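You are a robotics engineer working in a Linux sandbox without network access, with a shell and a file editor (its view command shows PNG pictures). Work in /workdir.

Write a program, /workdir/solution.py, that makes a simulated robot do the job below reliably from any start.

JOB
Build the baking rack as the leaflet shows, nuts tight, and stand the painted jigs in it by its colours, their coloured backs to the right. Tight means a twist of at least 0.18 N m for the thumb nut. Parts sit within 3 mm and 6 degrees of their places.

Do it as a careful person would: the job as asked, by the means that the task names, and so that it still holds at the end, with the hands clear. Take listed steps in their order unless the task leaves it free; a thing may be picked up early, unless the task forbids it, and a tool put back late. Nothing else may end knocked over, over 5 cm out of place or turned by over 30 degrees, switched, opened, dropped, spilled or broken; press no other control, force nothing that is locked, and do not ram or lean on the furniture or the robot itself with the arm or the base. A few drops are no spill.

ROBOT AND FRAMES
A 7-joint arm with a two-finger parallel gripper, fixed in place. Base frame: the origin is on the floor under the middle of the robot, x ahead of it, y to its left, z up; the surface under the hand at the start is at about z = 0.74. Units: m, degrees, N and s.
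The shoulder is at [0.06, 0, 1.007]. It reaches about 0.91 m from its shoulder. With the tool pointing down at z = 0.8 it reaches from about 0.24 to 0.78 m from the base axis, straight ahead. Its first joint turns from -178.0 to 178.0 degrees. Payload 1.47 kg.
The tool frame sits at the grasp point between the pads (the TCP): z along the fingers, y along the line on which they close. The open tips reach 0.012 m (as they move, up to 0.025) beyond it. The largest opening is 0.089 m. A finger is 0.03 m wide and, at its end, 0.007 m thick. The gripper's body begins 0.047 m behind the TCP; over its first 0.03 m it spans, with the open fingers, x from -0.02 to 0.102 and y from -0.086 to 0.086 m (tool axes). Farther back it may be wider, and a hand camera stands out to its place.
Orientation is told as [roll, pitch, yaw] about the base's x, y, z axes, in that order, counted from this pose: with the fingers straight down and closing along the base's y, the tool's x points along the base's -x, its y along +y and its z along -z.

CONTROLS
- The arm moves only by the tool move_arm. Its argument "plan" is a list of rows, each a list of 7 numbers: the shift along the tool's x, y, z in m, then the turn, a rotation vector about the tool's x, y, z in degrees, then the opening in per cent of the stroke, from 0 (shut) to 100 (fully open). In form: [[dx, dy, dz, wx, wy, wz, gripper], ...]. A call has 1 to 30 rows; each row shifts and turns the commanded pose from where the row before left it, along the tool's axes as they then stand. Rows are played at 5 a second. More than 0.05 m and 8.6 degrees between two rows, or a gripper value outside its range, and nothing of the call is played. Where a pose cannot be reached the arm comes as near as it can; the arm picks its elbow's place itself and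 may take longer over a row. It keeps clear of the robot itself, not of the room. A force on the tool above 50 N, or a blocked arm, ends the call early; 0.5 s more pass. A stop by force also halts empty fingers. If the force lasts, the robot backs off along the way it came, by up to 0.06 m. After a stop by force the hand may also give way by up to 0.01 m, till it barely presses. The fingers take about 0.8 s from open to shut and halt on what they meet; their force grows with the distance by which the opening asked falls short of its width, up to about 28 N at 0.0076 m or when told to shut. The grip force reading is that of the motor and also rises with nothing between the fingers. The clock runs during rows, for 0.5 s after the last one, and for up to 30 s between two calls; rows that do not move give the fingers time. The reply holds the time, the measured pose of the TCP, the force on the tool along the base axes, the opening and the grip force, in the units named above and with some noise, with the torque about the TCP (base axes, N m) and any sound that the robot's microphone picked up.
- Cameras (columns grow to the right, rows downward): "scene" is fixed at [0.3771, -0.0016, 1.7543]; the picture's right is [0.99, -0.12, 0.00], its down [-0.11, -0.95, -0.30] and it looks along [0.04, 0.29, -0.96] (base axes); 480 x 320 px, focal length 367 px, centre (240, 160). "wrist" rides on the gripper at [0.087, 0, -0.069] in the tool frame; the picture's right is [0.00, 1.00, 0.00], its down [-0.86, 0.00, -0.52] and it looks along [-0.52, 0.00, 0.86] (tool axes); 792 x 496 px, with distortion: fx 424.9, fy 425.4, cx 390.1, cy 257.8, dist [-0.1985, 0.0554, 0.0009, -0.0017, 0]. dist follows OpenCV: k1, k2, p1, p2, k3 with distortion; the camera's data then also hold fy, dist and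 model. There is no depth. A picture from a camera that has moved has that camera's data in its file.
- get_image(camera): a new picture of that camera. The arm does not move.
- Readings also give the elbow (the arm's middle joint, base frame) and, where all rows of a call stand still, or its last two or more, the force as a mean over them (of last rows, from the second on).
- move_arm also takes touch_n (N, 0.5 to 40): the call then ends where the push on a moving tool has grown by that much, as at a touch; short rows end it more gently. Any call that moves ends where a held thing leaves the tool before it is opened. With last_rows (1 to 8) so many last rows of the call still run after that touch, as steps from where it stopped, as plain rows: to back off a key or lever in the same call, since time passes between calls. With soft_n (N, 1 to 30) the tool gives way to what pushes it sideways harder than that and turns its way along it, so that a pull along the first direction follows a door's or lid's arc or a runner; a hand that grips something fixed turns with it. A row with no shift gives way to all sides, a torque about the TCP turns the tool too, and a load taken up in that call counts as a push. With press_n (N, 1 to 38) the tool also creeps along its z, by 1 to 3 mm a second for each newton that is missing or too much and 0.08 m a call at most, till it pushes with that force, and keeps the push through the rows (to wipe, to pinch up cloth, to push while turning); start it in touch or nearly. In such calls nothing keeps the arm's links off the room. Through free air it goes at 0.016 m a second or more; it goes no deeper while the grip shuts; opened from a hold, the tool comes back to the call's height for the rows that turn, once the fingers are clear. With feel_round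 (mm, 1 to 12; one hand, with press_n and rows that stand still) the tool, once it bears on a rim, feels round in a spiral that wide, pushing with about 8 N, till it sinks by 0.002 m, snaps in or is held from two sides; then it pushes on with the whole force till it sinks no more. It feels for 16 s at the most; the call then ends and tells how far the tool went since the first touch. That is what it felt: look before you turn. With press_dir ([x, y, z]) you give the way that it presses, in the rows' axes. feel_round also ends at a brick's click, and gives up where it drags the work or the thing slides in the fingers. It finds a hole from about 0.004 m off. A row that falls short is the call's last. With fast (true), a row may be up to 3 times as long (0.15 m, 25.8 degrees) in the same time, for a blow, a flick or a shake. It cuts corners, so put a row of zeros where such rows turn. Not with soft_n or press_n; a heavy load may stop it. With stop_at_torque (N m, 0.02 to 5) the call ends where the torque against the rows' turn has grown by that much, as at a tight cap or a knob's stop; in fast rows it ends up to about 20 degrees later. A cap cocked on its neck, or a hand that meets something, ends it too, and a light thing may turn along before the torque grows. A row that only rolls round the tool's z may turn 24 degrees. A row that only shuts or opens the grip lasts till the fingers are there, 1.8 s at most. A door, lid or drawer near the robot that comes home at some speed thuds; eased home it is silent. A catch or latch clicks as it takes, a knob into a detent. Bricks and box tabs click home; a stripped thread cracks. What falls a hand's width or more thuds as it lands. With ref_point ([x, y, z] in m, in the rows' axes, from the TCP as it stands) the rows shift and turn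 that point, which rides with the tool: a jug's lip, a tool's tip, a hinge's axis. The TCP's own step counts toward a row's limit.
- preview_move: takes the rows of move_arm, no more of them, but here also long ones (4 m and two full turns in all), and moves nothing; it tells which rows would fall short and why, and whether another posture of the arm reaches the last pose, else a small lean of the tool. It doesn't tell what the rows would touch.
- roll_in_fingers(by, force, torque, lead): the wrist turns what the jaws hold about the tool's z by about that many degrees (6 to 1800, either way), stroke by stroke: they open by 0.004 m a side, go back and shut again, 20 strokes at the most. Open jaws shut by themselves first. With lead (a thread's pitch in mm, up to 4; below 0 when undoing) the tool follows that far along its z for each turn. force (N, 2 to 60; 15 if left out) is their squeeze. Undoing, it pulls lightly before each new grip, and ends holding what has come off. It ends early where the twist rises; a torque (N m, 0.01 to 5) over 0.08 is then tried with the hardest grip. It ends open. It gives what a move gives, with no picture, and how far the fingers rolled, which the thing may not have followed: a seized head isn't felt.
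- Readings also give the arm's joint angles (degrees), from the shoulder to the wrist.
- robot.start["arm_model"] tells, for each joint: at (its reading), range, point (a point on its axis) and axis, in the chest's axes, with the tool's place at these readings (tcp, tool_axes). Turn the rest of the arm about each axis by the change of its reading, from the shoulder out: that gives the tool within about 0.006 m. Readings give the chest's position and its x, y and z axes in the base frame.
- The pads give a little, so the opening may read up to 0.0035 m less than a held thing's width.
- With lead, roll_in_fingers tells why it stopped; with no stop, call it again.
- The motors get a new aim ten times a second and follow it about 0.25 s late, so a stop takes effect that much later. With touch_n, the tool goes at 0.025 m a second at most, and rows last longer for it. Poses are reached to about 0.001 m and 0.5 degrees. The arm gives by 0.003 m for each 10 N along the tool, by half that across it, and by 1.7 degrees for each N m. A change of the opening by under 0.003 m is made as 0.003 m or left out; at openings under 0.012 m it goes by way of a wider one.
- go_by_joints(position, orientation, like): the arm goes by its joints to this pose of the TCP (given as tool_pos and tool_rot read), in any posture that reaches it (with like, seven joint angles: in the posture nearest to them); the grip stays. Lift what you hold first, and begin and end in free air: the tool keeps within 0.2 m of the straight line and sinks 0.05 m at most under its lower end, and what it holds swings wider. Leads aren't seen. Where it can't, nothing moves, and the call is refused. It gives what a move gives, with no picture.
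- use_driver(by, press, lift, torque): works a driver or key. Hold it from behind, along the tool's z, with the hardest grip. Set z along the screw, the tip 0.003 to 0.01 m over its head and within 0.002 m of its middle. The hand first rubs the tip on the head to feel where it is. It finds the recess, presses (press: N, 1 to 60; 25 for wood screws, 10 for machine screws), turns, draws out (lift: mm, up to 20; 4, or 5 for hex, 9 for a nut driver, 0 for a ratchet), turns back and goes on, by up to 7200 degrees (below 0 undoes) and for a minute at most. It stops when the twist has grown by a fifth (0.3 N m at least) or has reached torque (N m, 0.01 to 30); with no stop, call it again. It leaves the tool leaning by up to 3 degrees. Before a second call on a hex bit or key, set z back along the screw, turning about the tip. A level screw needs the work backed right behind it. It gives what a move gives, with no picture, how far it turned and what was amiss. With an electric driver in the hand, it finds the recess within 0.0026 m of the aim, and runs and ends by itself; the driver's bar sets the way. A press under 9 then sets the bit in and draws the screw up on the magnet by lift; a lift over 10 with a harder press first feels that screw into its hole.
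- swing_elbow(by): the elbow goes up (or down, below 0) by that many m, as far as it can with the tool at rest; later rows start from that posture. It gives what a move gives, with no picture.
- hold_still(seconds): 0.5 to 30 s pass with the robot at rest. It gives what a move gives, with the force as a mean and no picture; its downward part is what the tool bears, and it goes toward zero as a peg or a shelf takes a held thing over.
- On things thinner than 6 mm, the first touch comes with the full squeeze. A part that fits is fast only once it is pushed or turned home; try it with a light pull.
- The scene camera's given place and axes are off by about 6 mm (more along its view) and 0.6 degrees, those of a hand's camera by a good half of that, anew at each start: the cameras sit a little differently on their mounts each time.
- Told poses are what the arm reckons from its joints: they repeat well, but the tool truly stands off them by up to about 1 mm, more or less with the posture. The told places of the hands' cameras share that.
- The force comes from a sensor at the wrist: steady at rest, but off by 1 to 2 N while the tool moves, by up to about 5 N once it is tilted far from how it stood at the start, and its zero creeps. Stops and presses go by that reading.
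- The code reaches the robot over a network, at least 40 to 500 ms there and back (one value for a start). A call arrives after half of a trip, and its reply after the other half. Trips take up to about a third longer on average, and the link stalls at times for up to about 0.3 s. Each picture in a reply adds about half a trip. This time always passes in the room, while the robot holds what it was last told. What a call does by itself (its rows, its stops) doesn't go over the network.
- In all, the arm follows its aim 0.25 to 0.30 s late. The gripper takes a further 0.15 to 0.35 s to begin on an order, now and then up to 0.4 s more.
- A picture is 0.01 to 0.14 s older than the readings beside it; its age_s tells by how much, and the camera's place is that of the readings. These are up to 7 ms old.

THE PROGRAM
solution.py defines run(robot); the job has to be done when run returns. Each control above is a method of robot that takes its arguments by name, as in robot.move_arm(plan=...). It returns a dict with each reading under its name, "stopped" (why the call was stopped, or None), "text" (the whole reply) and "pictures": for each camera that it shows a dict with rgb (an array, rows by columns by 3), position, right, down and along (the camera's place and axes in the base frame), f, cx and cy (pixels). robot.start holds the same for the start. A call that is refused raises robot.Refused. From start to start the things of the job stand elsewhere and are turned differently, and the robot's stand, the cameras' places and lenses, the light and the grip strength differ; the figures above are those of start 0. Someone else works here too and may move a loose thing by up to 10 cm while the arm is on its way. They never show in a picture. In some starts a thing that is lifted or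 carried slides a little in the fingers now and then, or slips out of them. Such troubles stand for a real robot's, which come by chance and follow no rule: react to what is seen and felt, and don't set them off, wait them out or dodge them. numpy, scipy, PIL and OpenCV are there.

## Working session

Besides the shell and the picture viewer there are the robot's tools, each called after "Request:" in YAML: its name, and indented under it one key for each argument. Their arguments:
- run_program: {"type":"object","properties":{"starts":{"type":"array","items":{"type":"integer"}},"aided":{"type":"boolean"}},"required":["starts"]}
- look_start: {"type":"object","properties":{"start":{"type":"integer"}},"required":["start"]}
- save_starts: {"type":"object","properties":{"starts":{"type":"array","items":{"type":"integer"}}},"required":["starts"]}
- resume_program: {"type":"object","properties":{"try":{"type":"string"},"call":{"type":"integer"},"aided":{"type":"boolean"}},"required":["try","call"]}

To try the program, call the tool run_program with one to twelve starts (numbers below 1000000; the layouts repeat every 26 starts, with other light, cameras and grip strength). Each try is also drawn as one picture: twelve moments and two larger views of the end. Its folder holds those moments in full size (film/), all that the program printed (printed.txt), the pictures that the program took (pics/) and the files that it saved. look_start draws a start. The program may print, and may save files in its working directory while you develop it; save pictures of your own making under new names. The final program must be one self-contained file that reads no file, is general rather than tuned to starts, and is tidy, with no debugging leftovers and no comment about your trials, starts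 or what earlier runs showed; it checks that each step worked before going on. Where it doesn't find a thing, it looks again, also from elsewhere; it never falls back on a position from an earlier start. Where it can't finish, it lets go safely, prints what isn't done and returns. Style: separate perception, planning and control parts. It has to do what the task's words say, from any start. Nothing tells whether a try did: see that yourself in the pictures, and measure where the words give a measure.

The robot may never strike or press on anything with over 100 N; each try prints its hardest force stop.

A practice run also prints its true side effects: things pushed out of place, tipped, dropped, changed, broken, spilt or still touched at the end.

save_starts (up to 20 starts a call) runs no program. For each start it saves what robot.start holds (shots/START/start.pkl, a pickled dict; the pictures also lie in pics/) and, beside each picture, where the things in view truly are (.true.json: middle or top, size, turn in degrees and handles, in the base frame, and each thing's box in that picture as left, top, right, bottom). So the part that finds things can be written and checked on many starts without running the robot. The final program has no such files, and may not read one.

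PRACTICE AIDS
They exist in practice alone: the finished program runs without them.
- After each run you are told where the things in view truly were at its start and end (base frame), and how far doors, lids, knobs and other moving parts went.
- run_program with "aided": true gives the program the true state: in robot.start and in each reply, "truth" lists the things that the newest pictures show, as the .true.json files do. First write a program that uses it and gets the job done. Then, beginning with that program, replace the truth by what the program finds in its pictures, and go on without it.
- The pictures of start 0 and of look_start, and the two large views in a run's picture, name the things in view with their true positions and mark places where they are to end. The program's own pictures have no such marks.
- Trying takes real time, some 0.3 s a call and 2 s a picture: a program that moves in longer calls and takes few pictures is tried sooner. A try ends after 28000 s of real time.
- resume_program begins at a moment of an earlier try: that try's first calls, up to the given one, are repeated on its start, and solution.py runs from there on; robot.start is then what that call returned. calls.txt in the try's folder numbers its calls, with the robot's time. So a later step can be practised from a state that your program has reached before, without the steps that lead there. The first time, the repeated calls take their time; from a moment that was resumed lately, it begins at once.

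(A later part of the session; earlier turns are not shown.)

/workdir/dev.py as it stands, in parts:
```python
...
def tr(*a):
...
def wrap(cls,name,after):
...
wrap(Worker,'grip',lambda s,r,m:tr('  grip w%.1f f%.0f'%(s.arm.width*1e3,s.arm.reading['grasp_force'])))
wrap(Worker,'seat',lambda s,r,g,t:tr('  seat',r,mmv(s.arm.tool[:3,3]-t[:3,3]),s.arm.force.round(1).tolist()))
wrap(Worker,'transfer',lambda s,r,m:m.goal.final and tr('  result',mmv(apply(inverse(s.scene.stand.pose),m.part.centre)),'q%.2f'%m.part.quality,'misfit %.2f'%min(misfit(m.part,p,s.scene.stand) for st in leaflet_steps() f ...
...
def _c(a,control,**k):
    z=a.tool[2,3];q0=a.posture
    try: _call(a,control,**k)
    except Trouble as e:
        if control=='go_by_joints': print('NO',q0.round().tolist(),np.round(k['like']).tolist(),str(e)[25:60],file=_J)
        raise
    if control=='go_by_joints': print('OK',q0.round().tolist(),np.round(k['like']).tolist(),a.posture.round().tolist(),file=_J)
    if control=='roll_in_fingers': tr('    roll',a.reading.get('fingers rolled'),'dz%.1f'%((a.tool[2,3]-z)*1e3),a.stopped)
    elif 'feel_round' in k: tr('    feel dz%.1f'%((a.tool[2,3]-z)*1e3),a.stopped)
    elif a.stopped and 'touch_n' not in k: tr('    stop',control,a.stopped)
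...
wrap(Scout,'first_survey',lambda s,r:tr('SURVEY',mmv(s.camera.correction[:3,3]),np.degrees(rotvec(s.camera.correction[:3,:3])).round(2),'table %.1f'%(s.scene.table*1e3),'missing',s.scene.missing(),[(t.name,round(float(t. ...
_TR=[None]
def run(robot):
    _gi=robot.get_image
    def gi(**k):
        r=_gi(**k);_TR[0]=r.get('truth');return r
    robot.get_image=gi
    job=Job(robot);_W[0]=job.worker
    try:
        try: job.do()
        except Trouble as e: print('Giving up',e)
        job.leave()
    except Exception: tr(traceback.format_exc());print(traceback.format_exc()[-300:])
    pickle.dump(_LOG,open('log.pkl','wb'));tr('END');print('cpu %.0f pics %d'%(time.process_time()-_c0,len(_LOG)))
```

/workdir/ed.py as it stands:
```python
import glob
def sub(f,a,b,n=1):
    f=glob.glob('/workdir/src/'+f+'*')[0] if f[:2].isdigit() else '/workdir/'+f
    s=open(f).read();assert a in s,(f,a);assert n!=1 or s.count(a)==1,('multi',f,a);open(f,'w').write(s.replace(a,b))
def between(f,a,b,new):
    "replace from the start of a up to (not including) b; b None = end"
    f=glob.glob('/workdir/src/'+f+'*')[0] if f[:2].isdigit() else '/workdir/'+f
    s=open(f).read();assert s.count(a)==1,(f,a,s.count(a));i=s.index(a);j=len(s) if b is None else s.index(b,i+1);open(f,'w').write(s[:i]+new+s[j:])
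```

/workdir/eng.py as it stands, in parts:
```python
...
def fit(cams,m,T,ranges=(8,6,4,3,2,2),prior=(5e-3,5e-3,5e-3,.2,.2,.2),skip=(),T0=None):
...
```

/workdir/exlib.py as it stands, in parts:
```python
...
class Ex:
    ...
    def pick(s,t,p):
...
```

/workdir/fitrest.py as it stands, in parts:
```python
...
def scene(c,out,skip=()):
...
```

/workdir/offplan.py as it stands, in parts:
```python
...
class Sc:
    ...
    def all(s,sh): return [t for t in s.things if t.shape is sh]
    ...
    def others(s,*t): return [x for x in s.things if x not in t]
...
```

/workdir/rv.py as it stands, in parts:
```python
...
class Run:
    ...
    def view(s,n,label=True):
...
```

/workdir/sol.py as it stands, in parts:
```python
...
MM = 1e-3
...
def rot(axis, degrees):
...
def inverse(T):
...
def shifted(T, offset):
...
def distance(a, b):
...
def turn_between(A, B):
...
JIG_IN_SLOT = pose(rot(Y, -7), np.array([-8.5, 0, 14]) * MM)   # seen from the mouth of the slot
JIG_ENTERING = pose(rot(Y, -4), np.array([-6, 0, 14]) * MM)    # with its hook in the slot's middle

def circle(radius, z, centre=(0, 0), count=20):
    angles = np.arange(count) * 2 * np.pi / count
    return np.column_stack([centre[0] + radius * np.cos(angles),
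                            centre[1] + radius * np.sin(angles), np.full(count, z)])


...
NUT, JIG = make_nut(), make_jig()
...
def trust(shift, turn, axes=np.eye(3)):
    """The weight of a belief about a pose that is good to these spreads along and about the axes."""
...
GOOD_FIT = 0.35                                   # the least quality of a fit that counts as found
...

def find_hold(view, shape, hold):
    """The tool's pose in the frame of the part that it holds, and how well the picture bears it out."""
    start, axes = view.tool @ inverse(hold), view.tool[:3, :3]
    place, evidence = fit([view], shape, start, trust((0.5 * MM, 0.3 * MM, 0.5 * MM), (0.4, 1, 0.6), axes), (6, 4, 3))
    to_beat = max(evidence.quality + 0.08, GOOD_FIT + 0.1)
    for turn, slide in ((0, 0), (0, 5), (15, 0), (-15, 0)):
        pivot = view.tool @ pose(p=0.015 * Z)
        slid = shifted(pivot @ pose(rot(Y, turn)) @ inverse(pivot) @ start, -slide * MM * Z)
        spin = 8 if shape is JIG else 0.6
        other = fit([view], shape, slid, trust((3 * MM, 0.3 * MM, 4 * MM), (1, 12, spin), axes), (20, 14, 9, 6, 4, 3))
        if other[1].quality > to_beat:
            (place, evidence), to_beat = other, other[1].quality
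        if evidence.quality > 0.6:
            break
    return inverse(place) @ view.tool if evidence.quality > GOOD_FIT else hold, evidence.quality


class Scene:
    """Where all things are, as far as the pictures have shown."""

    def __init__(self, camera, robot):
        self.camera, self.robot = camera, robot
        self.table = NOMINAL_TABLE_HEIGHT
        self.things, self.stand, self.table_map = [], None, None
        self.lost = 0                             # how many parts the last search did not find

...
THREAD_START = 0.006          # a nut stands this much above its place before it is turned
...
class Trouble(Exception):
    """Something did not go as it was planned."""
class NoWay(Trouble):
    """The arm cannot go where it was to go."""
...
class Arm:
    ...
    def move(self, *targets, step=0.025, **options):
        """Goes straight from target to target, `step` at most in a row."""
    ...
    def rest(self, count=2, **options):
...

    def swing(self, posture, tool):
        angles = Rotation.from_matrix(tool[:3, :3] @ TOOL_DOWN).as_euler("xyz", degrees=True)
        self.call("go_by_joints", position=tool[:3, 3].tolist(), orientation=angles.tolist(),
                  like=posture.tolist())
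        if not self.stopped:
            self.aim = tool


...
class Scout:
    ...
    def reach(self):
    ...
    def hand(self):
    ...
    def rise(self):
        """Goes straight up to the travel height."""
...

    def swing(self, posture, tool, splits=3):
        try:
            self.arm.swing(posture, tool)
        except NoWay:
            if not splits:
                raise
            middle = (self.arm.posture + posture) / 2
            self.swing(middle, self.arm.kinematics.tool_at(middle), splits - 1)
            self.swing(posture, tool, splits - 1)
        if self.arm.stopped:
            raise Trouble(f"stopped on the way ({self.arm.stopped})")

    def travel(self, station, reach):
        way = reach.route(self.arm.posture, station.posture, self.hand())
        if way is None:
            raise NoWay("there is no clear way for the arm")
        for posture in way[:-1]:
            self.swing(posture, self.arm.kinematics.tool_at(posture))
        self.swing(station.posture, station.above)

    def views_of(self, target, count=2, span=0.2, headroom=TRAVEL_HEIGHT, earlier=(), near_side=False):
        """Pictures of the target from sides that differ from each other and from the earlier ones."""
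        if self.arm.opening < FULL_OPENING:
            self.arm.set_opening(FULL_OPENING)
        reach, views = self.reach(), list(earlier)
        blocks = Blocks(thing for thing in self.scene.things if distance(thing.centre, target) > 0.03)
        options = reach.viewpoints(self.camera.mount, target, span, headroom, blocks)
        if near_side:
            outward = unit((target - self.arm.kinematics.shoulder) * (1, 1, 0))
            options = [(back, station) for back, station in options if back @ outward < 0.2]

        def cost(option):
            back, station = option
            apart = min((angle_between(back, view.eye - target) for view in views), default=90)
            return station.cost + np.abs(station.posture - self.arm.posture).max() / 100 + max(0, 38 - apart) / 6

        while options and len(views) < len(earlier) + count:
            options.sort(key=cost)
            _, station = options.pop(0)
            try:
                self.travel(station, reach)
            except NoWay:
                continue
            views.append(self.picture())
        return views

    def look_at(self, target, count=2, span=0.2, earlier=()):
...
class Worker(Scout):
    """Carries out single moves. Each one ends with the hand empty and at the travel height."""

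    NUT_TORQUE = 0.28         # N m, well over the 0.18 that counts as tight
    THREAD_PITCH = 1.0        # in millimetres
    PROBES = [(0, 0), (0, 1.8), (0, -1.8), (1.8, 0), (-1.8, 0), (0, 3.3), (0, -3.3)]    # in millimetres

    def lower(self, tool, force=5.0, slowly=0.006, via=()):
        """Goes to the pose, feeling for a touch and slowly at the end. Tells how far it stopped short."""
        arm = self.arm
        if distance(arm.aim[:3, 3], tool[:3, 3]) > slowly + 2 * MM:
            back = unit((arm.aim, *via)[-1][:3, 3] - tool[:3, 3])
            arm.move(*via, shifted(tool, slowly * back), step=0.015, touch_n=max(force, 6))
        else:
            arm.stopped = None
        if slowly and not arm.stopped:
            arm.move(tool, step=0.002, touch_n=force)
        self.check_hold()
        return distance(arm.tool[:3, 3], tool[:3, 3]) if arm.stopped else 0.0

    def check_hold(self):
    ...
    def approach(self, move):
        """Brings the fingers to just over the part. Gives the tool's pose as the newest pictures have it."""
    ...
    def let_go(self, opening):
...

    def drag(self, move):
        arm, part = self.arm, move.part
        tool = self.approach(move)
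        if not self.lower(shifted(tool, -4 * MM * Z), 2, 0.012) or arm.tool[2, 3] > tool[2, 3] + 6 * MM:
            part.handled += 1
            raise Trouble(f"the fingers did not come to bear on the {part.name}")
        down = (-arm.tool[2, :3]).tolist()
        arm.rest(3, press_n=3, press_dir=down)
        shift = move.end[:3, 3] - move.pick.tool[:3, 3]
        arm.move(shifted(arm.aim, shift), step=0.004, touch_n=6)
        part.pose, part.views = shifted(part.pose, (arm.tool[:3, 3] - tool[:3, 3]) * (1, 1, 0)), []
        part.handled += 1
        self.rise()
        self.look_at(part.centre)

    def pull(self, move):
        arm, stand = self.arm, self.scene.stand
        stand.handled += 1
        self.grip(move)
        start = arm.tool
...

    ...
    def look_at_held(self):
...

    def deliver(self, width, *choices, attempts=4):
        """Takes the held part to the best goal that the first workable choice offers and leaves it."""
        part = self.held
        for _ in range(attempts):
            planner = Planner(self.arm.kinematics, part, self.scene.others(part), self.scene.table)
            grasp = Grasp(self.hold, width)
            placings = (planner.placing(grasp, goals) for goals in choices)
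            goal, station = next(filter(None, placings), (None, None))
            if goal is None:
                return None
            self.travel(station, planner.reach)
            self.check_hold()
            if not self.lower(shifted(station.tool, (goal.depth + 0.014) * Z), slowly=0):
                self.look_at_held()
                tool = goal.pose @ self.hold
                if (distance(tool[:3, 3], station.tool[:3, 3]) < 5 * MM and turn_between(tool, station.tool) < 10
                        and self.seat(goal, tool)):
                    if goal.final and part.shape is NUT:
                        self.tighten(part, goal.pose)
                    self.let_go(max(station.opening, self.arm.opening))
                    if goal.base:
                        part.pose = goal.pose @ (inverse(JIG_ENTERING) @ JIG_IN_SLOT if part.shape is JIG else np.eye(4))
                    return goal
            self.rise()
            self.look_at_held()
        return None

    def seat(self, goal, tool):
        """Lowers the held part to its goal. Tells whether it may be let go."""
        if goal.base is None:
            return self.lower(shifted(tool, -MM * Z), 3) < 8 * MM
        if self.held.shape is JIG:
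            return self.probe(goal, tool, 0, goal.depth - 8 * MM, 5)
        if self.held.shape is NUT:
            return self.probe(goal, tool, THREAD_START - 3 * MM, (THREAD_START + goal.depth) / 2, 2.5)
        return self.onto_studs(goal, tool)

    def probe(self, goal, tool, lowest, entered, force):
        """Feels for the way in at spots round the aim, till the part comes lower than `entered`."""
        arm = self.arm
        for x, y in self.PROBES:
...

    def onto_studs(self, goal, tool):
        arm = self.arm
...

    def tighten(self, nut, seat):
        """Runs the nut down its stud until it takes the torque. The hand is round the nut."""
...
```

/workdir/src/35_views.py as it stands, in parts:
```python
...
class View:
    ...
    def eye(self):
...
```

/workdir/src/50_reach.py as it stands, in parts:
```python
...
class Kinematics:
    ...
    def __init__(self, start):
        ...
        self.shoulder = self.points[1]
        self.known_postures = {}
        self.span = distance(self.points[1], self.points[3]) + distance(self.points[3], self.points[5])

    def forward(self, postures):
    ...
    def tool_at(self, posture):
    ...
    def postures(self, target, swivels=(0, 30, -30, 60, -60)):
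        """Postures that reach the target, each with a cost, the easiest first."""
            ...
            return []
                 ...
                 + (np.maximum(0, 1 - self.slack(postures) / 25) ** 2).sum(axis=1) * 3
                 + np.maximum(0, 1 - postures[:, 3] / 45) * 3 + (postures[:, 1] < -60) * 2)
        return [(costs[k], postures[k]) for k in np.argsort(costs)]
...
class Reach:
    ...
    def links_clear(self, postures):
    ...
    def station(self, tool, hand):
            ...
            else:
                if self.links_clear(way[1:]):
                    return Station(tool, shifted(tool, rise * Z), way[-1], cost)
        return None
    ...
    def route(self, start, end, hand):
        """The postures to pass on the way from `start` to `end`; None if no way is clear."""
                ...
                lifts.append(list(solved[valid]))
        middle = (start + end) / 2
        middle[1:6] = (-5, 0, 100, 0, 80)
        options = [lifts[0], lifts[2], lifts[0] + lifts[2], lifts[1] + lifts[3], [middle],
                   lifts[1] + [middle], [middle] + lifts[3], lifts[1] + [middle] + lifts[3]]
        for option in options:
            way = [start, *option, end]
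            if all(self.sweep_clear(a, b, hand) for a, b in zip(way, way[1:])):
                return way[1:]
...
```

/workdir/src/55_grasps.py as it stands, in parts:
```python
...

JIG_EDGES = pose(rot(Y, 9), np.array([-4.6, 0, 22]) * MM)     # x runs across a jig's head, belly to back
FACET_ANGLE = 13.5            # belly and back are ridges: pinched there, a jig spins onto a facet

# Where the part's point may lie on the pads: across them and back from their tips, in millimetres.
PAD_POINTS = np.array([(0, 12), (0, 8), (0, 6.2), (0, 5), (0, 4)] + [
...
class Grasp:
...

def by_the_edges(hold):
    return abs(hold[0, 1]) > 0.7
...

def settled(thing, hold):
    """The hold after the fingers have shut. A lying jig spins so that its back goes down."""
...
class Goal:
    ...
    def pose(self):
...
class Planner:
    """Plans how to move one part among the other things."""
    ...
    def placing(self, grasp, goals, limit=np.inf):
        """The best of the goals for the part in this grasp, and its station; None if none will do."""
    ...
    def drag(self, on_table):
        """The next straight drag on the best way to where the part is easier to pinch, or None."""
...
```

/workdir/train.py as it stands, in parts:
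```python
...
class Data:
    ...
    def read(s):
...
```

```bash
cd /workdir; cat > t.py <<'E'
from ed import *
between('50','''        middle = (start + end) / 2
        middle[1:6]''','''        for option in options:''','''        middle = (start + end) / 2
        middle[1:6] = (-5, 0, 100, 0, 80)
        bows = [list(np.linspace(start, end, count + 2)[1:-1] - (0, back, 0, 0, 0, 0, 0))
                for count, back in ((1, 10), (1, 22), (3, 18), (4, 32))]
        options = [bows[0], lifts[0], lifts[2], bows[1], lifts[0] + lifts[2], lifts[1] + lifts[3], *bows[2:],
                   [middle], lifts[1] + bows[3] + lifts[3], lifts[1] + [middle] + lifts[3]]
''')
sub('50','''                 + np.maximum(0, 1 - postures[:, 3] / 45) * 3 + (postures[:, 1] < -60) * 2)''','''                 + np.maximum(0, 1 - postures[:, 3] / 45) * 3 + np.maximum(0, postures[:, 3] - 148) / 12
                 + (postures[:, 1] < -60) * 2)''')
sub('50','''        self.known_postures = {}
''','''        self.known_postures = {}
        self.refused = []                         # postures that the arm did not get to
''')
sub('50','''                if self.links_clear(way[1:]):
                    return Station''','''                if self.links_clear(way[1:]) and all(np.abs(way[-1] - refused).max() > 12
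                                                     for refused in self.kinematics.refused):
                    return Station''')
between('65','    def swing(self, posture','    def views_of','''    def swing(self, posture, tool, splits=3):
        """Goes to a posture by the joints: in one go, else in parts, else by rows along the same way."""
        arm = self.arm
        try:
            arm.swing(posture, tool)
        except NoWay:
            middle = (arm.posture + posture) / 2
            if splits:
                self.swing(middle, arm.kinematics.tool_at(middle), splits - 1)
                self.swing(posture, tool, splits - 1)
            else:
                arm.move(arm.kinematics.tool_at(middle), tool, step=0.015)
        if arm.stopped:
            raise Trouble(f"stopped on the way ({arm.stopped})")

    def travel(self, station, reach):
        arm = self.arm
        way = reach.route(arm.posture, station.posture, self.hand())
        if way:
            for posture in way[:-1]:
                self.swing(posture, arm.kinematics.tool_at(posture))
            self.swing(station.posture, station.above)
        if not way or distance(arm.tool[:3, 3], station.above[:3, 3]) > 5 * MM or turn_between(arm.tool, station.above) > 3:
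            arm.kinematics.refused.append(station.posture)
            raise NoWay("there is no clear way for the arm")

''')
between('70','    def drag(self, move):','    def pull(self','''    def drag(self, move):
        arm, part = self.arm, move.part
        tool = self.approach(move)
        arm.rest(3)
        press = {"press_n": max(1.0, self.DRAG_FORCE + arm.force[2]), "press_dir": (-arm.tool[2, :3]).tolist()}
        part.handled += 0.25
        if not self.lower(shifted(tool, -5 * MM * Z), 2, 0.013) or arm.tool[2, 3] > tool[2, 3] + 7 * MM:
            part.failed_picks.append(tool)
            raise Trouble(f"the fingers did not come to bear on the {part.name}")
        arm.rest(4, **press)
        before, shift = part.centre, move.end[:3, 3] - move.pick.tool[:3, 3]
        arm.move(shifted(arm.aim, shift), step=0.004, **press)
        part.pose, part.views = shifted(part.pose, (arm.tool[:3, 3] - tool[:3, 3]) * (1, 1, 0)), []
        self.rise()
        self.look_at(part.centre)
        if distance(part.centre, before) < 0.4 * np.linalg.norm(shift):
            part.failed_picks.append(tool)

''')
sub('70','''    PROBES = [(0, 0), (0, 1.8), (0, -1.8), (1.8, 0), (-1.8, 0), (0, 3.3), (0, -3.3)]    # in millimetres
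''','''    DRAG_FORCE = 4.0
    STUD_PROBES = [(0, 0), (0, 1.8), (0, -1.8), (1.8, 0), (-1.8, 0), (1.8, 1.8), (-1.8, -1.8)]    # in millimetres
    SLOT_PROBES = [(0, 0), (0, 2), (0, -2), (0, 3.8), (0, -3.8)]
''')
sub('70','''    def lower(self, tool, force=5.0, slowly=0.006, via=()):''','''    def lower(self, tool, force=5.0, slowly=0.006, via=(), step=0.002):''')
sub('70','''            arm.move(tool, step=0.002, touch_n=force)''','''            arm.move(tool, step=step, touch_n=force)''')
between('70','    def deliver(self','    def onto_studs','''    def deliver(self, width, *choices, attempts=4):
        """Takes the held part to the best goal that the first workable choice offers and leaves it."""
        part = self.held
        for attempt in range(attempts):
            planner = Planner(self.arm.kinematics, part, self.scene.others(part), self.scene.table)
            grasp = Grasp(self.hold, width)
            placings = (planner.placing(grasp, goals) for goals in choices)
            goal, station = next(filter(None, placings), (None, None))
            if goal is None:
                return None
            try:
                self.travel(station, planner.reach)
            except NoWay:
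                continue
            self.check_hold()
            if not self.lower(shifted(station.tool, (goal.depth + 0.014) * Z), slowly=0):
                self.look_at_held()
                tool = goal.pose @ self.hold
                if distance(tool[:3, 3], station.tool[:3, 3]) < 5 * MM and turn_between(tool, station.tool) < 10:
                    if self.seat(goal, tool, attempt > 1):
                        self.leave_at(goal, station.opening)
                        return goal
                    if part.shape is JIG and by_the_edges(self.hold):
                        self.hold = on_facet(self.hold, -facet_of(self.hold))
            self.rise()
            self.look_at_held()
        return None

    def leave_at(self, goal, opening):
        part = self.held
        if goal.final and part.shape is NUT:
            self.tighten(part, goal.pose)
        self.let_go(max(opening, self.arm.opening))
        if goal.base:
            part.pose = goal.pose @ (inverse(JIG_ENTERING) @ JIG_IN_SLOT if part.shape is JIG else np.eye(4))

    def seat(self, goal, tool, widely):
        """Lowers the held part to its goal. Tells whether it may be let go."""
        if goal.base is None:
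            return self.lower(shifted(tool, -MM * Z), 3) < 8 * MM
        if self.held.shape is JIG:
            return any(self.probe(goal, tool, spot, goal.depth - 9 * MM, goal.depth - 8 * MM)
                       and self.lower(self.over(goal, tool, spot, 0), 4, goal.depth) < 7.5 * MM
                       for spot in self.SLOT_PROBES[:5 if widely else 3])
        if self.held.shape is NUT:
            return any(self.probe(goal, tool, spot, THREAD_START - 3 * MM, (THREAD_START + goal.depth) / 2)
                       for spot in self.STUD_PROBES)
        return self.onto_studs(goal, tool)

    @staticmethod
    def over(goal, tool, spot, height):
        return shifted(tool, goal.pose[:3, :3] @ (spot[0] * MM, spot[1] * MM, 0) * (1, 1, 0) + height * Z)

    def probe(self, goal, tool, spot, lowest, entered):
        """Feels for the way in at a spot beside the aim. Tells whether the part came lower than `entered`."""
        arm, clear = self.arm, self.over(goal, tool, spot, goal.depth + 3 * MM)
        arm.move(shifted(arm.aim, (clear[2, 3] - arm.aim[2, 3]) * Z), clear, step=0.005, touch_n=8)
        self.lower(self.over(goal, tool, spot, lowest), 2.5, goal.depth + 3 * MM, step=0.0012)
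        return arm.tool[2, 3] - tool[2, 3] < entered

''')
# facets belong with the jig's model, since perception needs them too
s=open('src/55_grasps.py').read()
between('55','JIG_EDGES = pose','# Where the part','')
between('55','def by_the_edges','def settled','')
sub('20','''

def circle(''','''JIG_EDGES = pose(rot(Y, 9), np.array([-4.6, 0, 22]) * MM)      # x runs across its head, belly to back
FACET_ANGLE = 13.5            # belly and back are ridges: pinched there, a jig spins onto a facet


def by_the_edges(hold):
    """Whether a tool with this pose in a jig's frame pinches its belly and its back."""
    return abs(hold[0, 1]) > 0.7


def spin_in(hold):
    x, y, _ = JIG_EDGES[:3, :3].T @ hold[:3, 1]
    return np.degrees(np.arctan(y / x))


def facet_of(hold):
    return 1 if spin_in(hold) > 0 else -1


def on_facet(hold, side):
    """The hold on a jig's edges once the jig has spun onto the facet on this side of its back."""
    return JIG_EDGES @ pose(rot(Z, side * FACET_ANGLE - spin_in(hold))) @ inverse(JIG_EDGES) @ hold


def circle(''')
sub('dev.py',"wrap(Worker,'seat',lambda s,r,g,t:","wrap(Worker,'seat',lambda s,r,g,t,wd:")
sub('dev.py',"""    z=a.tool[2,3];q0=a.posture
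""","""    z=a.tool[2,3];q0=a.posture
    if a.reading['t']>_CAP[0]: raise TimeoutError
""")
sub('dev.py',"_TR=[None]\n","_TR=[None];_CAP=[3600];_print=print\ndef print(*a,**k):\n    if 'file' in k: return _print(*a,**k)\n    tr('PRINT',*a)\n")
sub('dev.py',"except Exception: tr(traceback.format_exc());print(traceback.format_exc()[-300:])","except TimeoutError: _print('TIME')\n    except Exception: tr(traceback.format_exc());_print(traceback.format_exc()[-300:])")
sub('dev.py',"print('cpu %.0f pics %d'%(time.process_time()-_c0,len(_LOG)))","_print('cpu %.0f pics %d undone %d'%(time.process_time()-_c0,len(_LOG),sum(not p.part for st in job.steps for p in st)))")
E
python t.py; python build.py; (for i in 24 20 19 10 23 0 5 12 15 22 9 14 16 21 7 8 11 1 2 3 4 6 13 17 18 25; do timeout 600 python offplan.py $i; done > off3.log 2>&1 &); cat src/30_labeller.py src/35_views.py
```

```text
# ======================================================================================
# Perception: what each pixel shows
# ======================================================================================

class PixelLabeller:
    """A small U-Net. Its weights are packed in LABELLER_WEIGHTS at the end of this file."""

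    WIDTHS = (8, 16, 24, 36, 48)
    HEAD, LABELS = 16, 22

    def __init__(self):
        widths = self.WIDTHS
        sizes = [("first", 27, widths[0])]
        for k in (1, 2, 3, 4):
            sizes += [(f"down{k}", 4 * widths[k - 1], widths[k]),
                      (f"encode{k}", 9 * widths[k], widths[k])]
        for k in (3, 2, 1):
            sizes += [(f"up{k}", widths[k + 1], widths[k]), (f"decode{k}", 9 * widths[k], widths[k])]
        sizes += [("spread", widths[1], 4 * self.HEAD), ("detail", widths[0], self.HEAD),
                  ("last", self.HEAD, self.LABELS)]
        data, at, self.layers = base64.b85decode("".join(LABELLER_WEIGHTS.split())), 0, {}
        for name, inputs, outputs in sizes:
            steps = np.frombuffer(data, np.int8, inputs * outputs, at).reshape(inputs, outputs)
            scale, bias = np.frombuffer(data, "<f2", 2 * outputs, at + steps.size).reshape(2, -1)
            self.layers[name] = steps * scale.astype(np.float32), bias.astype(np.float32)
            at += steps.size + 4 * outputs

    def mix(self, x, name):
        weights, bias = self.layers[name]
        return (x.reshape(-1, x.shape[2]) @ weights + bias).reshape(*x.shape[:2], -1)

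    def convolve(self, x, name):
        weights, bias = self.layers[name]
        height, width, depth = x.shape
        x = np.pad(x, ((1, 1), (1, 1), (0, 0)))
        rows = np.concatenate([x[:, k:k + width] for k in range(3)], axis=2).reshape(-1, 3 * depth)
        parts = (rows[k * width:(k + height) * width] @ part
                 for k, part in enumerate(weights.reshape(3, 3 * depth, -1)))
        return sum(parts, bias).reshape(height, width, -1)

    def block(self, x, name):
        x = np.maximum(x, 0)
        return np.maximum(x + self.convolve(x, name), 0)

    def __call__(self, rgb):
        """The two likeliest labels of each pixel (as bit numbers), and the share of the first."""
        height, width = rgb.shape[:2]
        padded = np.pad(rgb, ((0, -height % 16), (0, -width % 16), (0, 0)), "edge")
        red, green, blue = np.log(padded.astype(np.float32) + 16).transpose(2, 0, 1)
        x = np.dstack([(red + green + blue) / 2 - 6.9, 2 * (red - blue) - 0.5,
                       3 * (2 * green - red - blue)])
        levels = [np.maximum(self.convolve(x, "first"), 0)]
        for k in (1, 2, 3, 4):
            x = levels[-1]
            x = np.concatenate([x[i::2, j::2] for i in (0, 1) for j in (0, 1)], axis=2)
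            levels.append(self.block(self.mix(x, f"down{k}"), f"encode{k}"))
        x = levels[4]
        for k in (3, 2, 1):
            x = self.block(self.mix(x, f"up{k}").repeat(2, 0).repeat(2, 1) + levels[k], f"decode{k}")

        result = np.zeros((3, *padded.shape[:2]), np.uint8)
        for top in range(0, len(x), 8):
            rows = slice(2 * top, 2 * top + 16)
            band = self.mix(x[top:top + 8], "spread").reshape(8, -1, 2, 2 * self.HEAD)
            band = band.transpose(0, 2, 1, 3).reshape(16, -1, self.HEAD)
            scores = self.mix(np.maximum(band + self.mix(levels[0][rows], "detail"), 0), "last")
            first = scores.argmax(axis=2)[..., None]
            best = np.take_along_axis(scores, first, 2)
            np.put_along_axis(scores, first, -np.inf, 2)
            second = scores.argmax(axis=2)[..., None]
            share = 255 / (1 + np.exp(np.take_along_axis(scores, second, 2) - best))
            result[:, rows] = first[..., 0], second[..., 0], share[..., 0]
        return result[:, :height, :width]


# ======================================================================================
# Perception: pictures and the fitting of models to them
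# ======================================================================================

def told_tool_pose(reading):
    turn = Rotation.from_euler("xyz", reading["tool_rot"], degrees=True).as_matrix()
    return pose(turn @ TOOL_DOWN, reading["tool_pos"])


def told_camera_pose(picture):
    return pose(axes_from(picture["along"], picture["right"]), picture["position"])


class WristCamera:
    """The lens, the told place on the hand, and how far the camera truly sits off that place."""

    def __init__(self, start):
        picture = start["pictures"]["wrist"]
        self.size = np.array(picture["rgb"].shape[1::-1])
        self.focal = np.array([picture["f"], picture.get("fy", picture["f"])])
        self.centre = np.array([picture["cx"], picture["cy"]])
        self.distortion = np.array(picture.get("dist", np.zeros(5)), float)
        self.mount = inverse(told_tool_pose(start)) @ told_camera_pose(picture)
        self.correction = np.eye(4)
        self.labeller = PixelLabeller()

    def project(self, points):
        """The pixels of points in the camera's frame, and whether they lie in the picture."""
        k1, k2, p1, p2, k3 = self.distortion
        depth = np.maximum(points[..., 2], 1e-3)
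        x, y = points[..., 0] / depth, points[..., 1] / depth
        square = np.minimum(x * x + y * y, 4)
        scale = 1 + square * (k1 + square * (k2 + square * k3))
        u = (x * scale + 2 * p1 * x * y + p2 * (square + 2 * x * x)) * self.focal[0] + self.centre[0]
        v = (y * scale + p1 * (square + 2 * y * y) + 2 * p2 * x * y) * self.focal[1] + self.centre[1]
        inside = (depth > 0.03) & (u > 3) & (v > 3) & (u < self.size[0] - 4) & (v < self.size[1] - 4)
        return np.stack([u, v], axis=-1), inside

    def ray(self, pixel):
        matrix = np.array([[self.focal[0], 0, self.centre[0]], [0, self.focal[1], self.centre[1]],
                           [0, 0, 1]])
        flat = cv2.undistortPoints(np.array([[pixel]], float), matrix, self.distortion)
        return np.append(flat.ravel(), 1)


class View:
    """One labelled picture."""

    def __init__(self, camera, picture):
        self.camera = camera
        self.told = told_camera_pose(picture)
        self.tool = self.told @ inverse(camera.mount)
        self.labels = camera.labeller(picture["rgb"])

    @property
    def pose(self):
        return self.told @ self.camera.correction

    @property
    def eye(self):
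        return self.pose[:3, 3]

    def project(self, points):
        return self.camera.project(apply(inverse(self.pose), points))

    def region(self, labels):
        """Where the picture shows one of the labels."""
        return ((labels >> np.arange(32)) & 1).astype(np.uint8)[self.labels[0]]

    def label_at(self, pixels):
        column, row = np.moveaxis(np.clip(pixels + 0.5, 0, self.camera.size - 1).astype(int), -1, 0)
        return 1 << self.labels[0][row, column].astype(int)

    def belief(self, labels, pixels):
        """How likely it is that these places, between pixels too, show one of the labels."""
        pixels = np.clip(pixels, 0, self.camera.size - 1.001)
        corner = pixels.astype(int)
        part, total = pixels - corner, 0
        for i, j in itertools.product((0, 1), repeat=2):
            first, second, share = self.labels[:, corner[..., 1] + j, corner[..., 0] + i]
            value = ((labels >> first) & 1) * share + ((labels >> second) & 1) * (255 - share)
            total = total + value * np.abs((1 - i - part[..., 0]) * (1 - j - part[..., 1]))
        return total / 255

    def unhidden(self, points, blocks=None):
        """The pixels of the points, and which of them neither a block nor a finger hides."""
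        pixels, seen = self.project(points)
        seen &= self.label_at(pixels) != FINGER
        if blocks and seen.any():
            seen[seen] = ~blocks.hide(self.eye, points[seen])
        return pixels, seen


class Blocks:
    """The solid cores of some things, which hide what lies behind them."""

    def __init__(self, things):
        boxes = [(thing.pose @ place, half) for thing in things for place, half in thing.shape.boxes]
        places = np.reshape([place for place, _ in boxes], (-1, 4, 4))
        self.axes, self.centres = places[:, :3, :3], places[:, :3, 3]
        self.halves = np.reshape([half for _, half in boxes], (-1, 3)) - MM

    def hide(self, eye, points):
        rays, offsets = points - eye, self.centres - eye
        aim, ranges = unit(rays.mean(axis=0)), np.linalg.norm(offsets, axis=1)
        cone = np.arccos(np.clip(unit(rays) @ aim, -1, 1)).max()
        spans = np.linalg.norm(self.halves, axis=1) / ranges
        near = (spans > 0.9) | (np.arccos(np.clip(unit(offsets) @ aim, -1, 1)) < cone + 1.3 * spans)
        steps = rays @ self.axes[near] + 1e-12
        middles, halves = offsets[near, None] @ self.axes[near], self.halves[near, None]
        low, high = (middles - halves) / steps, (middles + halves) / steps
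        enter, leave = np.minimum(low, high).max(axis=2), np.maximum(low, high).min(axis=2)
        return ((enter < leave) & (enter < 1) & (leave > 0)).any(axis=0)


@dataclass
class Evidence:
    """How the edges in the pictures bear on a pose."""
    normal: np.ndarray = field(default_factory=lambda: np.zeros((6, 6)))    # of least squares
    pull: np.ndarray = field(default_factory=lambda: np.zeros(6))
    seen: float = 0                               # edge samples in plain view
    support: float = 0                            # those that were found, less those refuted

    def __add__(self, other):
        return Evidence(self.normal + other.normal, self.pull + other.pull, self.seen + other.seen,
                        self.support + other.support)

    @property
    def quality(self):
        return self.support / (self.seen + 5)


def gather_evidence(view, shape, place, reach, blocks=None, pivot=None):
    """Looks for each edge of the shape up to `reach` pixels to either side of its place."""
    pivot = place[:3, 3] if pivot is None else pivot
    points, tangents, inward, labels = shape.outline(apply(inverse(place), view.eye))
    points, tangents, inward = apply(place, points), tangents @ place[:3, :3].T, inward @ place[:3, :3].T
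    if shape is OPEN_FINGERS:
        pixels, seen = view.project(points)
    else:
        pixels, seen = view.unhidden(points, blocks)
    if not seen.any():
        return Evidence()
    points, pixels, labels = points[seen], pixels[seen], labels[seen]
    nudges = np.stack([tangents[seen], inward[seen], *np.tile(np.eye(3)[:, None], (1, len(points), 1))])
    moves = (view.project(points + 1e-5 * nudges)[0] - pixels) / 1e-5
    outward = unit(moves[0] @ np.array([[0, 1], [-1, 0]]))
    outward *= np.where((outward * moves[1]).sum(axis=1) > 0, -1, 1)[:, None]

    steps = np.arange(-reach - 2, reach + 3)
    line = pixels[:, None] + outward[:, None] * steps[:, None]
    belief = view.belief(labels[:, None], line)
    signal = np.where((labels == WIRE)[:, None], 3 * np.gradient(belief, axis=1), 2 * belief - 1)
    before, after = signal[:, 1:-2], signal[:, 2:-1]
    strength = np.minimum(np.maximum(before, signal[:, :-3]), -np.minimum(after, signal[:, 3:]))
    crossing = (before > 0) & (after <= 0) & (strength > 0.2)
    if shape is not OPEN_FINGERS:
        crossing &= view.label_at(line[:, 3:]) != FINGER
    offsets = np.where(crossing, steps[1:-2] + before / np.maximum(before - after, 1e-6), 1e3)
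    nearest = np.arange(len(points)), np.abs(offsets).argmin(axis=1)
    offset, strength = offsets[nearest], np.clip(strength[nearest], 0, 1) * crossing[nearest]

    slope = (moves[2:] * outward).sum(axis=2).T
    jacobian = np.hstack([slope, np.cross(points - pivot, slope)])
    weight = 0.2 * strength / (1 + (3 * offset / reach) ** 2) ** 2
    found = np.abs(offset) < np.maximum(1.3, 0.6 * MM * np.linalg.norm(slope, axis=1))
    refuted = ~found & (belief[:, reach] < 0.5) & (labels != WIRE)
    return Evidence(jacobian.T @ (jacobian * weight[:, None]), jacobian.T @ (weight * offset),
                    len(points), found.sum() - 0.5 * refuted.sum())


def trust(shift, turn, axes=np.eye(3)):
    """The weight of a belief about a pose that is good to these spreads along and about the axes."""
    spreads = np.concatenate([np.broadcast_to(shift, 3), np.radians(np.broadcast_to(turn, 3))])
    both = np.kron(np.eye(2), axes)
    return both @ np.diag(spreads ** -2.0) @ both.T


def offset_between(place, origin):
    return np.concatenate([place[:3, 3] - origin[:3, 3], rotvec(place[:3, :3] @ origin[:3, :3].T)])


def stepped(place, step):
    return pose(twist(step)[:3, :3] @ place[:3, :3], place[:3, 3] + step[:3])


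LOOSELY = trust(8 * MM, 20)
LEVEL = trust((15 * MM, 15 * MM, 1.5 * MM), (0.2, 0.2, 10))


def fit(views, shape, start, prior=LOOSELY, reaches=(8, 6, 4, 3, 3), blocks=None, riders=()):
    """The pose near `start` at which the shape's edges meet those in the views, and the evidence.

    `riders` are further shapes that move with it, each with its pose in the frame of the first."""
    place, evidence = start, Evidence()
    for reach in reaches:
        evidence = sum((gather_evidence(view, member, place @ offset, reach, blocks, place[:3, 3])
                        for view in views for member, offset in ((shape, np.eye(4)), *riders)), Evidence())
        pull = evidence.pull - prior @ offset_between(place, start)
        place = stepped(place, np.linalg.solve(evidence.normal + prior, pull))
    return place, evidence


def calibrate(camera, views, things, reaches):
    """Finds how the camera truly sits on the hand, from the open fingers and from large things."""
    starts, size = [thing.pose for thing in things], 6 + 6 * len(things)
    mount_prior = trust(10 * MM, 0.6 if things else 0.01)
    for reach in reaches:
        normal, pull = np.zeros((size, size)), np.zeros(size)
        normal[:6, :6] = mount_prior
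        pull[:6] = -mount_prior @ offset_between(camera.correction, np.eye(4))
        for view in views:
            sights = [(OPEN_FINGERS, view.tool, 0)]
            sights += [(thing.shape, thing.pose, 6 + 6 * k) for k, thing in enumerate(things)]
            for shape, place, column in sights:
                evidence = gather_evidence(view, shape, place, reach)
                axes = view.told[:3, :3]
                effect = np.zeros((6, size))      # on the thing's place as the camera sees it
                effect[:, :6] = -np.kron(np.eye(2), axes)
                effect[:3, 3:6] = -np.cross(axes.T, place[:3, 3] - view.eye).T
                if column:
                    effect[:, column:column + 6] = np.eye(6)
                share = 1 if column else 1 / len(views)
                normal += share * effect.T @ evidence.normal @ effect
                pull += share * effect.T @ evidence.pull
        for k, (thing, start) in enumerate(zip(things, starts)):
            span = slice(6 + 6 * k, 12 + 6 * k)
            normal[span, span] += LEVEL
            pull[span] -= LEVEL @ offset_between(thing.pose, start)
        step = np.linalg.solve(normal, pull).reshape(-1, 6)
        camera.correction = stepped(camera.correction, step[0])
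        for thing, own in zip(things, step[1:]):
            thing.pose = stepped(thing.pose, own)
```

```bash
cd /workdir; cat > t.py <<'E'
from ed import *
sub('70','goal.depth - 9 * MM, goal.depth - 8 * MM)','goal.depth - 10 * MM, goal.depth - 8 * MM, 3.5)')
sub('70','(THREAD_START + goal.depth) / 2)\n','(THREAD_START + goal.depth) / 2, 2.5)\n')
sub('70','def probe(self, goal, tool, spot, lowest, entered):','def probe(self, goal, tool, spot, lowest, entered, force):')
sub('70','lowest), 2.5, goal.depth','lowest), force, goal.depth')
between('45','def find_hold(','class Scene','''def find_hold(view, shape, hold):
    """The tool's pose in the frame of the part that it holds, and how well the picture bears it out."""
    axes, pivot = view.tool[:3, :3], view.tool @ pose(p=0.015 * Z)
    snug, slack = trust((0.5 * MM, 0.3 * MM, 0.5 * MM), (0.4, 1, 0.6), axes), trust((3 * MM, 0.3 * MM, 4 * MM), (1, 12, 1), axes)
    holds = [hold, on_facet(hold, -facet_of(hold))] if shape is JIG and by_the_edges(hold) else [hold]
    starts = [view.tool @ inverse(each) for each in holds]
    place, evidence = fit([view], shape, starts[0], snug, (6, 4, 3))
    to_beat = max(evidence.quality + 0.08, GOOD_FIT + 0.1)
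    for (turn, slide), start in itertools.product(((0, 0), (0, 5), (15, 0), (-15, 0)), starts):
        slid = shifted(pivot @ pose(rot(Y, turn)) @ inverse(pivot) @ start, -slide * MM * Z)
        other = fit([view], shape, slid, slack, (20, 14, 9, 6, 4, 3))
        if other[1].quality > to_beat:
            (place, evidence), to_beat = other, other[1].quality + 0.03
    return inverse(place) @ view.tool if evidence.quality > GOOD_FIT else hold, evidence.quality


''')
E
python t.py
cat lab2.py; grep -n "^def " eng.py labels.py
```

```text
"""lab2.py RUN... : training labels from job runs -> data/jRUN_n.npz"""
import os,sys;os.environ['OPENBLAS_NUM_THREADS']='1'
import numpy as np,cv2,pickle,json
cv2.setNumThreads(1)
import rv,sol as S,eng,fitrest as FR
from labels import ANY,PEGBOX
KEY={'stand':'stand','bar':'bar','holder':'holder','peg board':'board','short spacer':'short','long spacer':'long','nut':'nut','jig':'jig'}
A=pickle.load(open('fit2.pkl','rb'));pic0=rv.START['pictures']['wrist']
def mid(t): return S.apply(t.pose,(0,0,{S.BAR:.014,S.STAND:.039}.get(t.shape,0)))
def tname(t): return {S.BAR:'slotted bar',S.STAND:'baking stand',S.NUT:'thumb nut'}.get(t.shape,t.name.replace('jig','bait fish jig'))
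def one(R,n,out,ths,truth):
    v=R.view(n);P=v.pose;rgb=R.rgb(n);w=R.log[n]['width']
    c=eng.Cam(dict(pic0,rgb=rgb,position=P[:3,3],right=P[:3,0],down=P[:3,1],along=P[:3,2]))
    F=FR.tableframe(out);g=FR.ground(c,F);lab=np.full((496,792),eng.TABLE,'u1');u,vv=g[...,0],g[...,1]
    lab[(u<-.324)|(vv<-.25)|(u>.38)|(vv>.125)&(u>-.23)|(vv>.27)]=ANY;lab[(u<-.345)|(vv<-.27)&(u<.5)]=eng.REST
    if R.layout==5: lab[:]=ANY
    dep=np.full((496,792),9,'f4');ids=np.full((496,792),255,'u1');ign=[]
    for k,T,sc in out:
        if k=='leaflet': eng.render(c,FR.M[k],T,lab,dep)
        if k=='board2':
            if sc>.15: eng.render(c,FR.M[k],T,lab,dep);eng.render(c,PEGBOX,T,lab,dep)
            else: eng.render(c,eng.Mesh().box(90,150,0,55,ANY,ANY),T,lab,dep)
        if k=='board': eng.render(c,FR.M[k],T,lab,dep)
    good=[]
    for t in ths:
        if t.shape.name not in KEY or t.shape is S.PEG_BOARD: continue
        small=t.shape in S.SMALL_PARTS
        if small and not v.project(S.apply(t.pose,t.shape.marks[::9]))[1].any(): good.append(t);continue
        first=any(S.distance(T[:3,3],t.pose[:3,3])<.0015 and s>.45 and (t.shape is not S.JIG or S.turn_between(T,t.pose)<20) for k,T,s in out)
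        B=S.Blocks([o for o in ths if o is not t])
        pri=S.trust(.0006,2.5 if t.shape is S.JIG else 1 if small else .2) if not t.built_in else S.trust(.0007,4 if t.shape is S.JIG else 1.5 if small else .3)
        T,e=S.fit([v],t.shape,t.pose,pri,(5,4,3),B)
        us=[x for x in truth if x['name']==tname(t)];x=min(us,key=lambda x:S.distance(x['centre'],mid(t)),default=None)
        d=S.distance(x['centre'],mid(t)) if x else None
        agree=d is not None and d<.0022 and (not(t.held or t.built_in) or abs(min(x['tilt'],180-x['tilt'])-min(a:=S.angle_between(t.pose[:3,2],S.Z),180-a))<4)
        ok=first and (d is None or d<.003 or d>.02) or agree and (t.built_in or t.held and t.shape is not S.JIG or not small or abs(t.pose[2,2])>.985 and e.quality>.3) or t.built_in and t.shape is not S.JIG and (d is None or d>.02) or e.quality>.55 or t.held and t.shape is S.NUT and e.quality>.2
        if not ok:
            ign.append((t.pose[:3,3],.047 if t.shape is S.JIG else .03 if small else 1));continue
        good.append(t);eng.render(c,FR.M[KEY[t.shape.name]],T if e.quality>.35 else t.pose,lab,dep,ids,1 if t.held else 0,FR.COL.get(t.colour,eng.BLUE))
    for x in truth:
        if not any(tname(t)==x['name'] and S.distance(mid(t),x['centre'])<.004 for t in good) and max(x['size'])<.3 and any(k in x['name'] for k in('jig','spacer','thumb','slotted','stand')): ign.append((np.array(x['centre']),max(x['size'])/2+.008))
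    ray=S.unit(eng.rays(c))
    for p,r in ign: lab[np.linalg.norm(np.cross(ray,(p-c.p)@c.R),axis=2)<r]=255
    fm=v.labels[0]==21;k,lb=cv2.connectedComponents(fm.astype('u1'));fm=np.isin(lb,[j for j in set(lb[-1]) if j]);fm[:270]=0
    held=(ids==1);l2=np.zeros_like(lab);eng.render(c,eng.fingers((14.3,.8,0,14.7,0,7.8),w),v.tool,l2,dep);pads=l2==21
    fm=(fm&~(held&~pads))|(cv2.erode(pads.astype('u1'),np.ones((5,5)))>0)
    lab[fm]=21;return rgb,lab,(lab==255).mean()
def go(r,most=140):
    R=rv.Run(r);R.layout=int(R.d.split('start')[1])%26;out=A[R.layout or 100];N=min(len(R.log),len(R.files))
    n0=next(n for n in range(N) if 'after' not in R.log[n] or R.log[n]['t']>R.log[0]['t'] and R.log[n]['caller']!='views_of');keep=[]
    for n in range(N):
        e=R.log[n]
        if not any(S.distance(e['tool'][:3,3],R.log[m]['tool'][:3,3])<.02 and S.turn_between(e['tool'],R.log[m]['tool'])<10 and n-m<40 for m in keep): keep.append(n)
    if len(keep)>most: keep=sorted(np.random.default_rng(0).choice(keep,most,False))
    k=0
    for n in keep:
        ths=R.things(n0,'before') if n<n0 else R.things(n)
        if sum(t.shape in S.PART_COUNTS for t in ths)<20: continue
        rgb,lab,f=one(R,n,out,ths,R.log[n]['truth'] or [])
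        if f<.5: np.savez_compressed(f'data/j{r}_{n}.npz',rgb=rgb,lab=lab);k+=1
    print(r,N,len(keep),k,flush=True)
if __name__=='__main__':
    import multiprocessing as mp;mp.Pool(2).map(go,sys.argv[1:],1)
eng.py:6:def circle(r,z,n=24,c=(0,0)):
eng.py:8:def rect(hx,hy,z,c=(0,0)):
eng.py:46:def stand(p=(124.8,62.3,7.7,106,36,-36,78,52.2,2.9)):
eng.py:51:def bar(p=(118,9.1,28,92.5,18,106,3.45,36,12,2.9)):
eng.py:56:def holder(p=(43.1,110.1,30.2,22,46,12,2.9)):
eng.py:61:def spacer(p=(7.05,23.6,3.2)):
eng.py:64:def nut(p=(12.4,12.1,2.9,-2.1,7,.6,7.4)):
eng.py:67:def board(p=(53.5,114,12)): return Mesh().box(p[0],p[1],0,p[2],BOARD,BOARD)
eng.py:68:def leaflet(p=(210,300)):
eng.py:73:def jig(p=JP):
eng.py:105:def edges(cam,m,T,rng,skip=(),nohand=True):
eng.py:121:def allP(m): return np.vstack([m.P,m.WP])
eng.py:122:def fit(cams,m,T,ranges=(8,6,4,3,2,2),prior=(5e-3,5e-3,5e-3,.2,.2,.2),skip=(),T0=None):
eng.py:136:def fitshape(mk,p,inst,step,sig=1.,ranges=(5,4,3,2,2,2),prior=(5e-3,5e-3,5e-3,.2,.2,.2),skip=(),nohand=True):
eng.py:157:def draw(cam,m,T,img,s=1,o=(0,0),col=(0,255,0)):
eng.py:162:def crop(cam,m,T,size=200,half=None):
eng.py:166:def cams(i):
eng.py:172:def sees(cs,p,margin=25):
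eng.py:178:def tip_z(w): return np.interp(w,[0,.02,.03,.04,.053,.07,.0888],[.025,.0252,.0247,.0237,.0217,.018,.012])
eng.py:179:def fingers(p=(14,.8,0,15,0,7),w=.0888):
eng.py:187:def rays(cam):
eng.py:192:def render(cam,m,T,lab,dep,ids=None,id=0,back=BLUE):
labels.py:7:def finger_mask(cs):
labels.py:13:def label(c,out,bad=(),fm=None):
labels.py:30:def go(i,out,bad):
```

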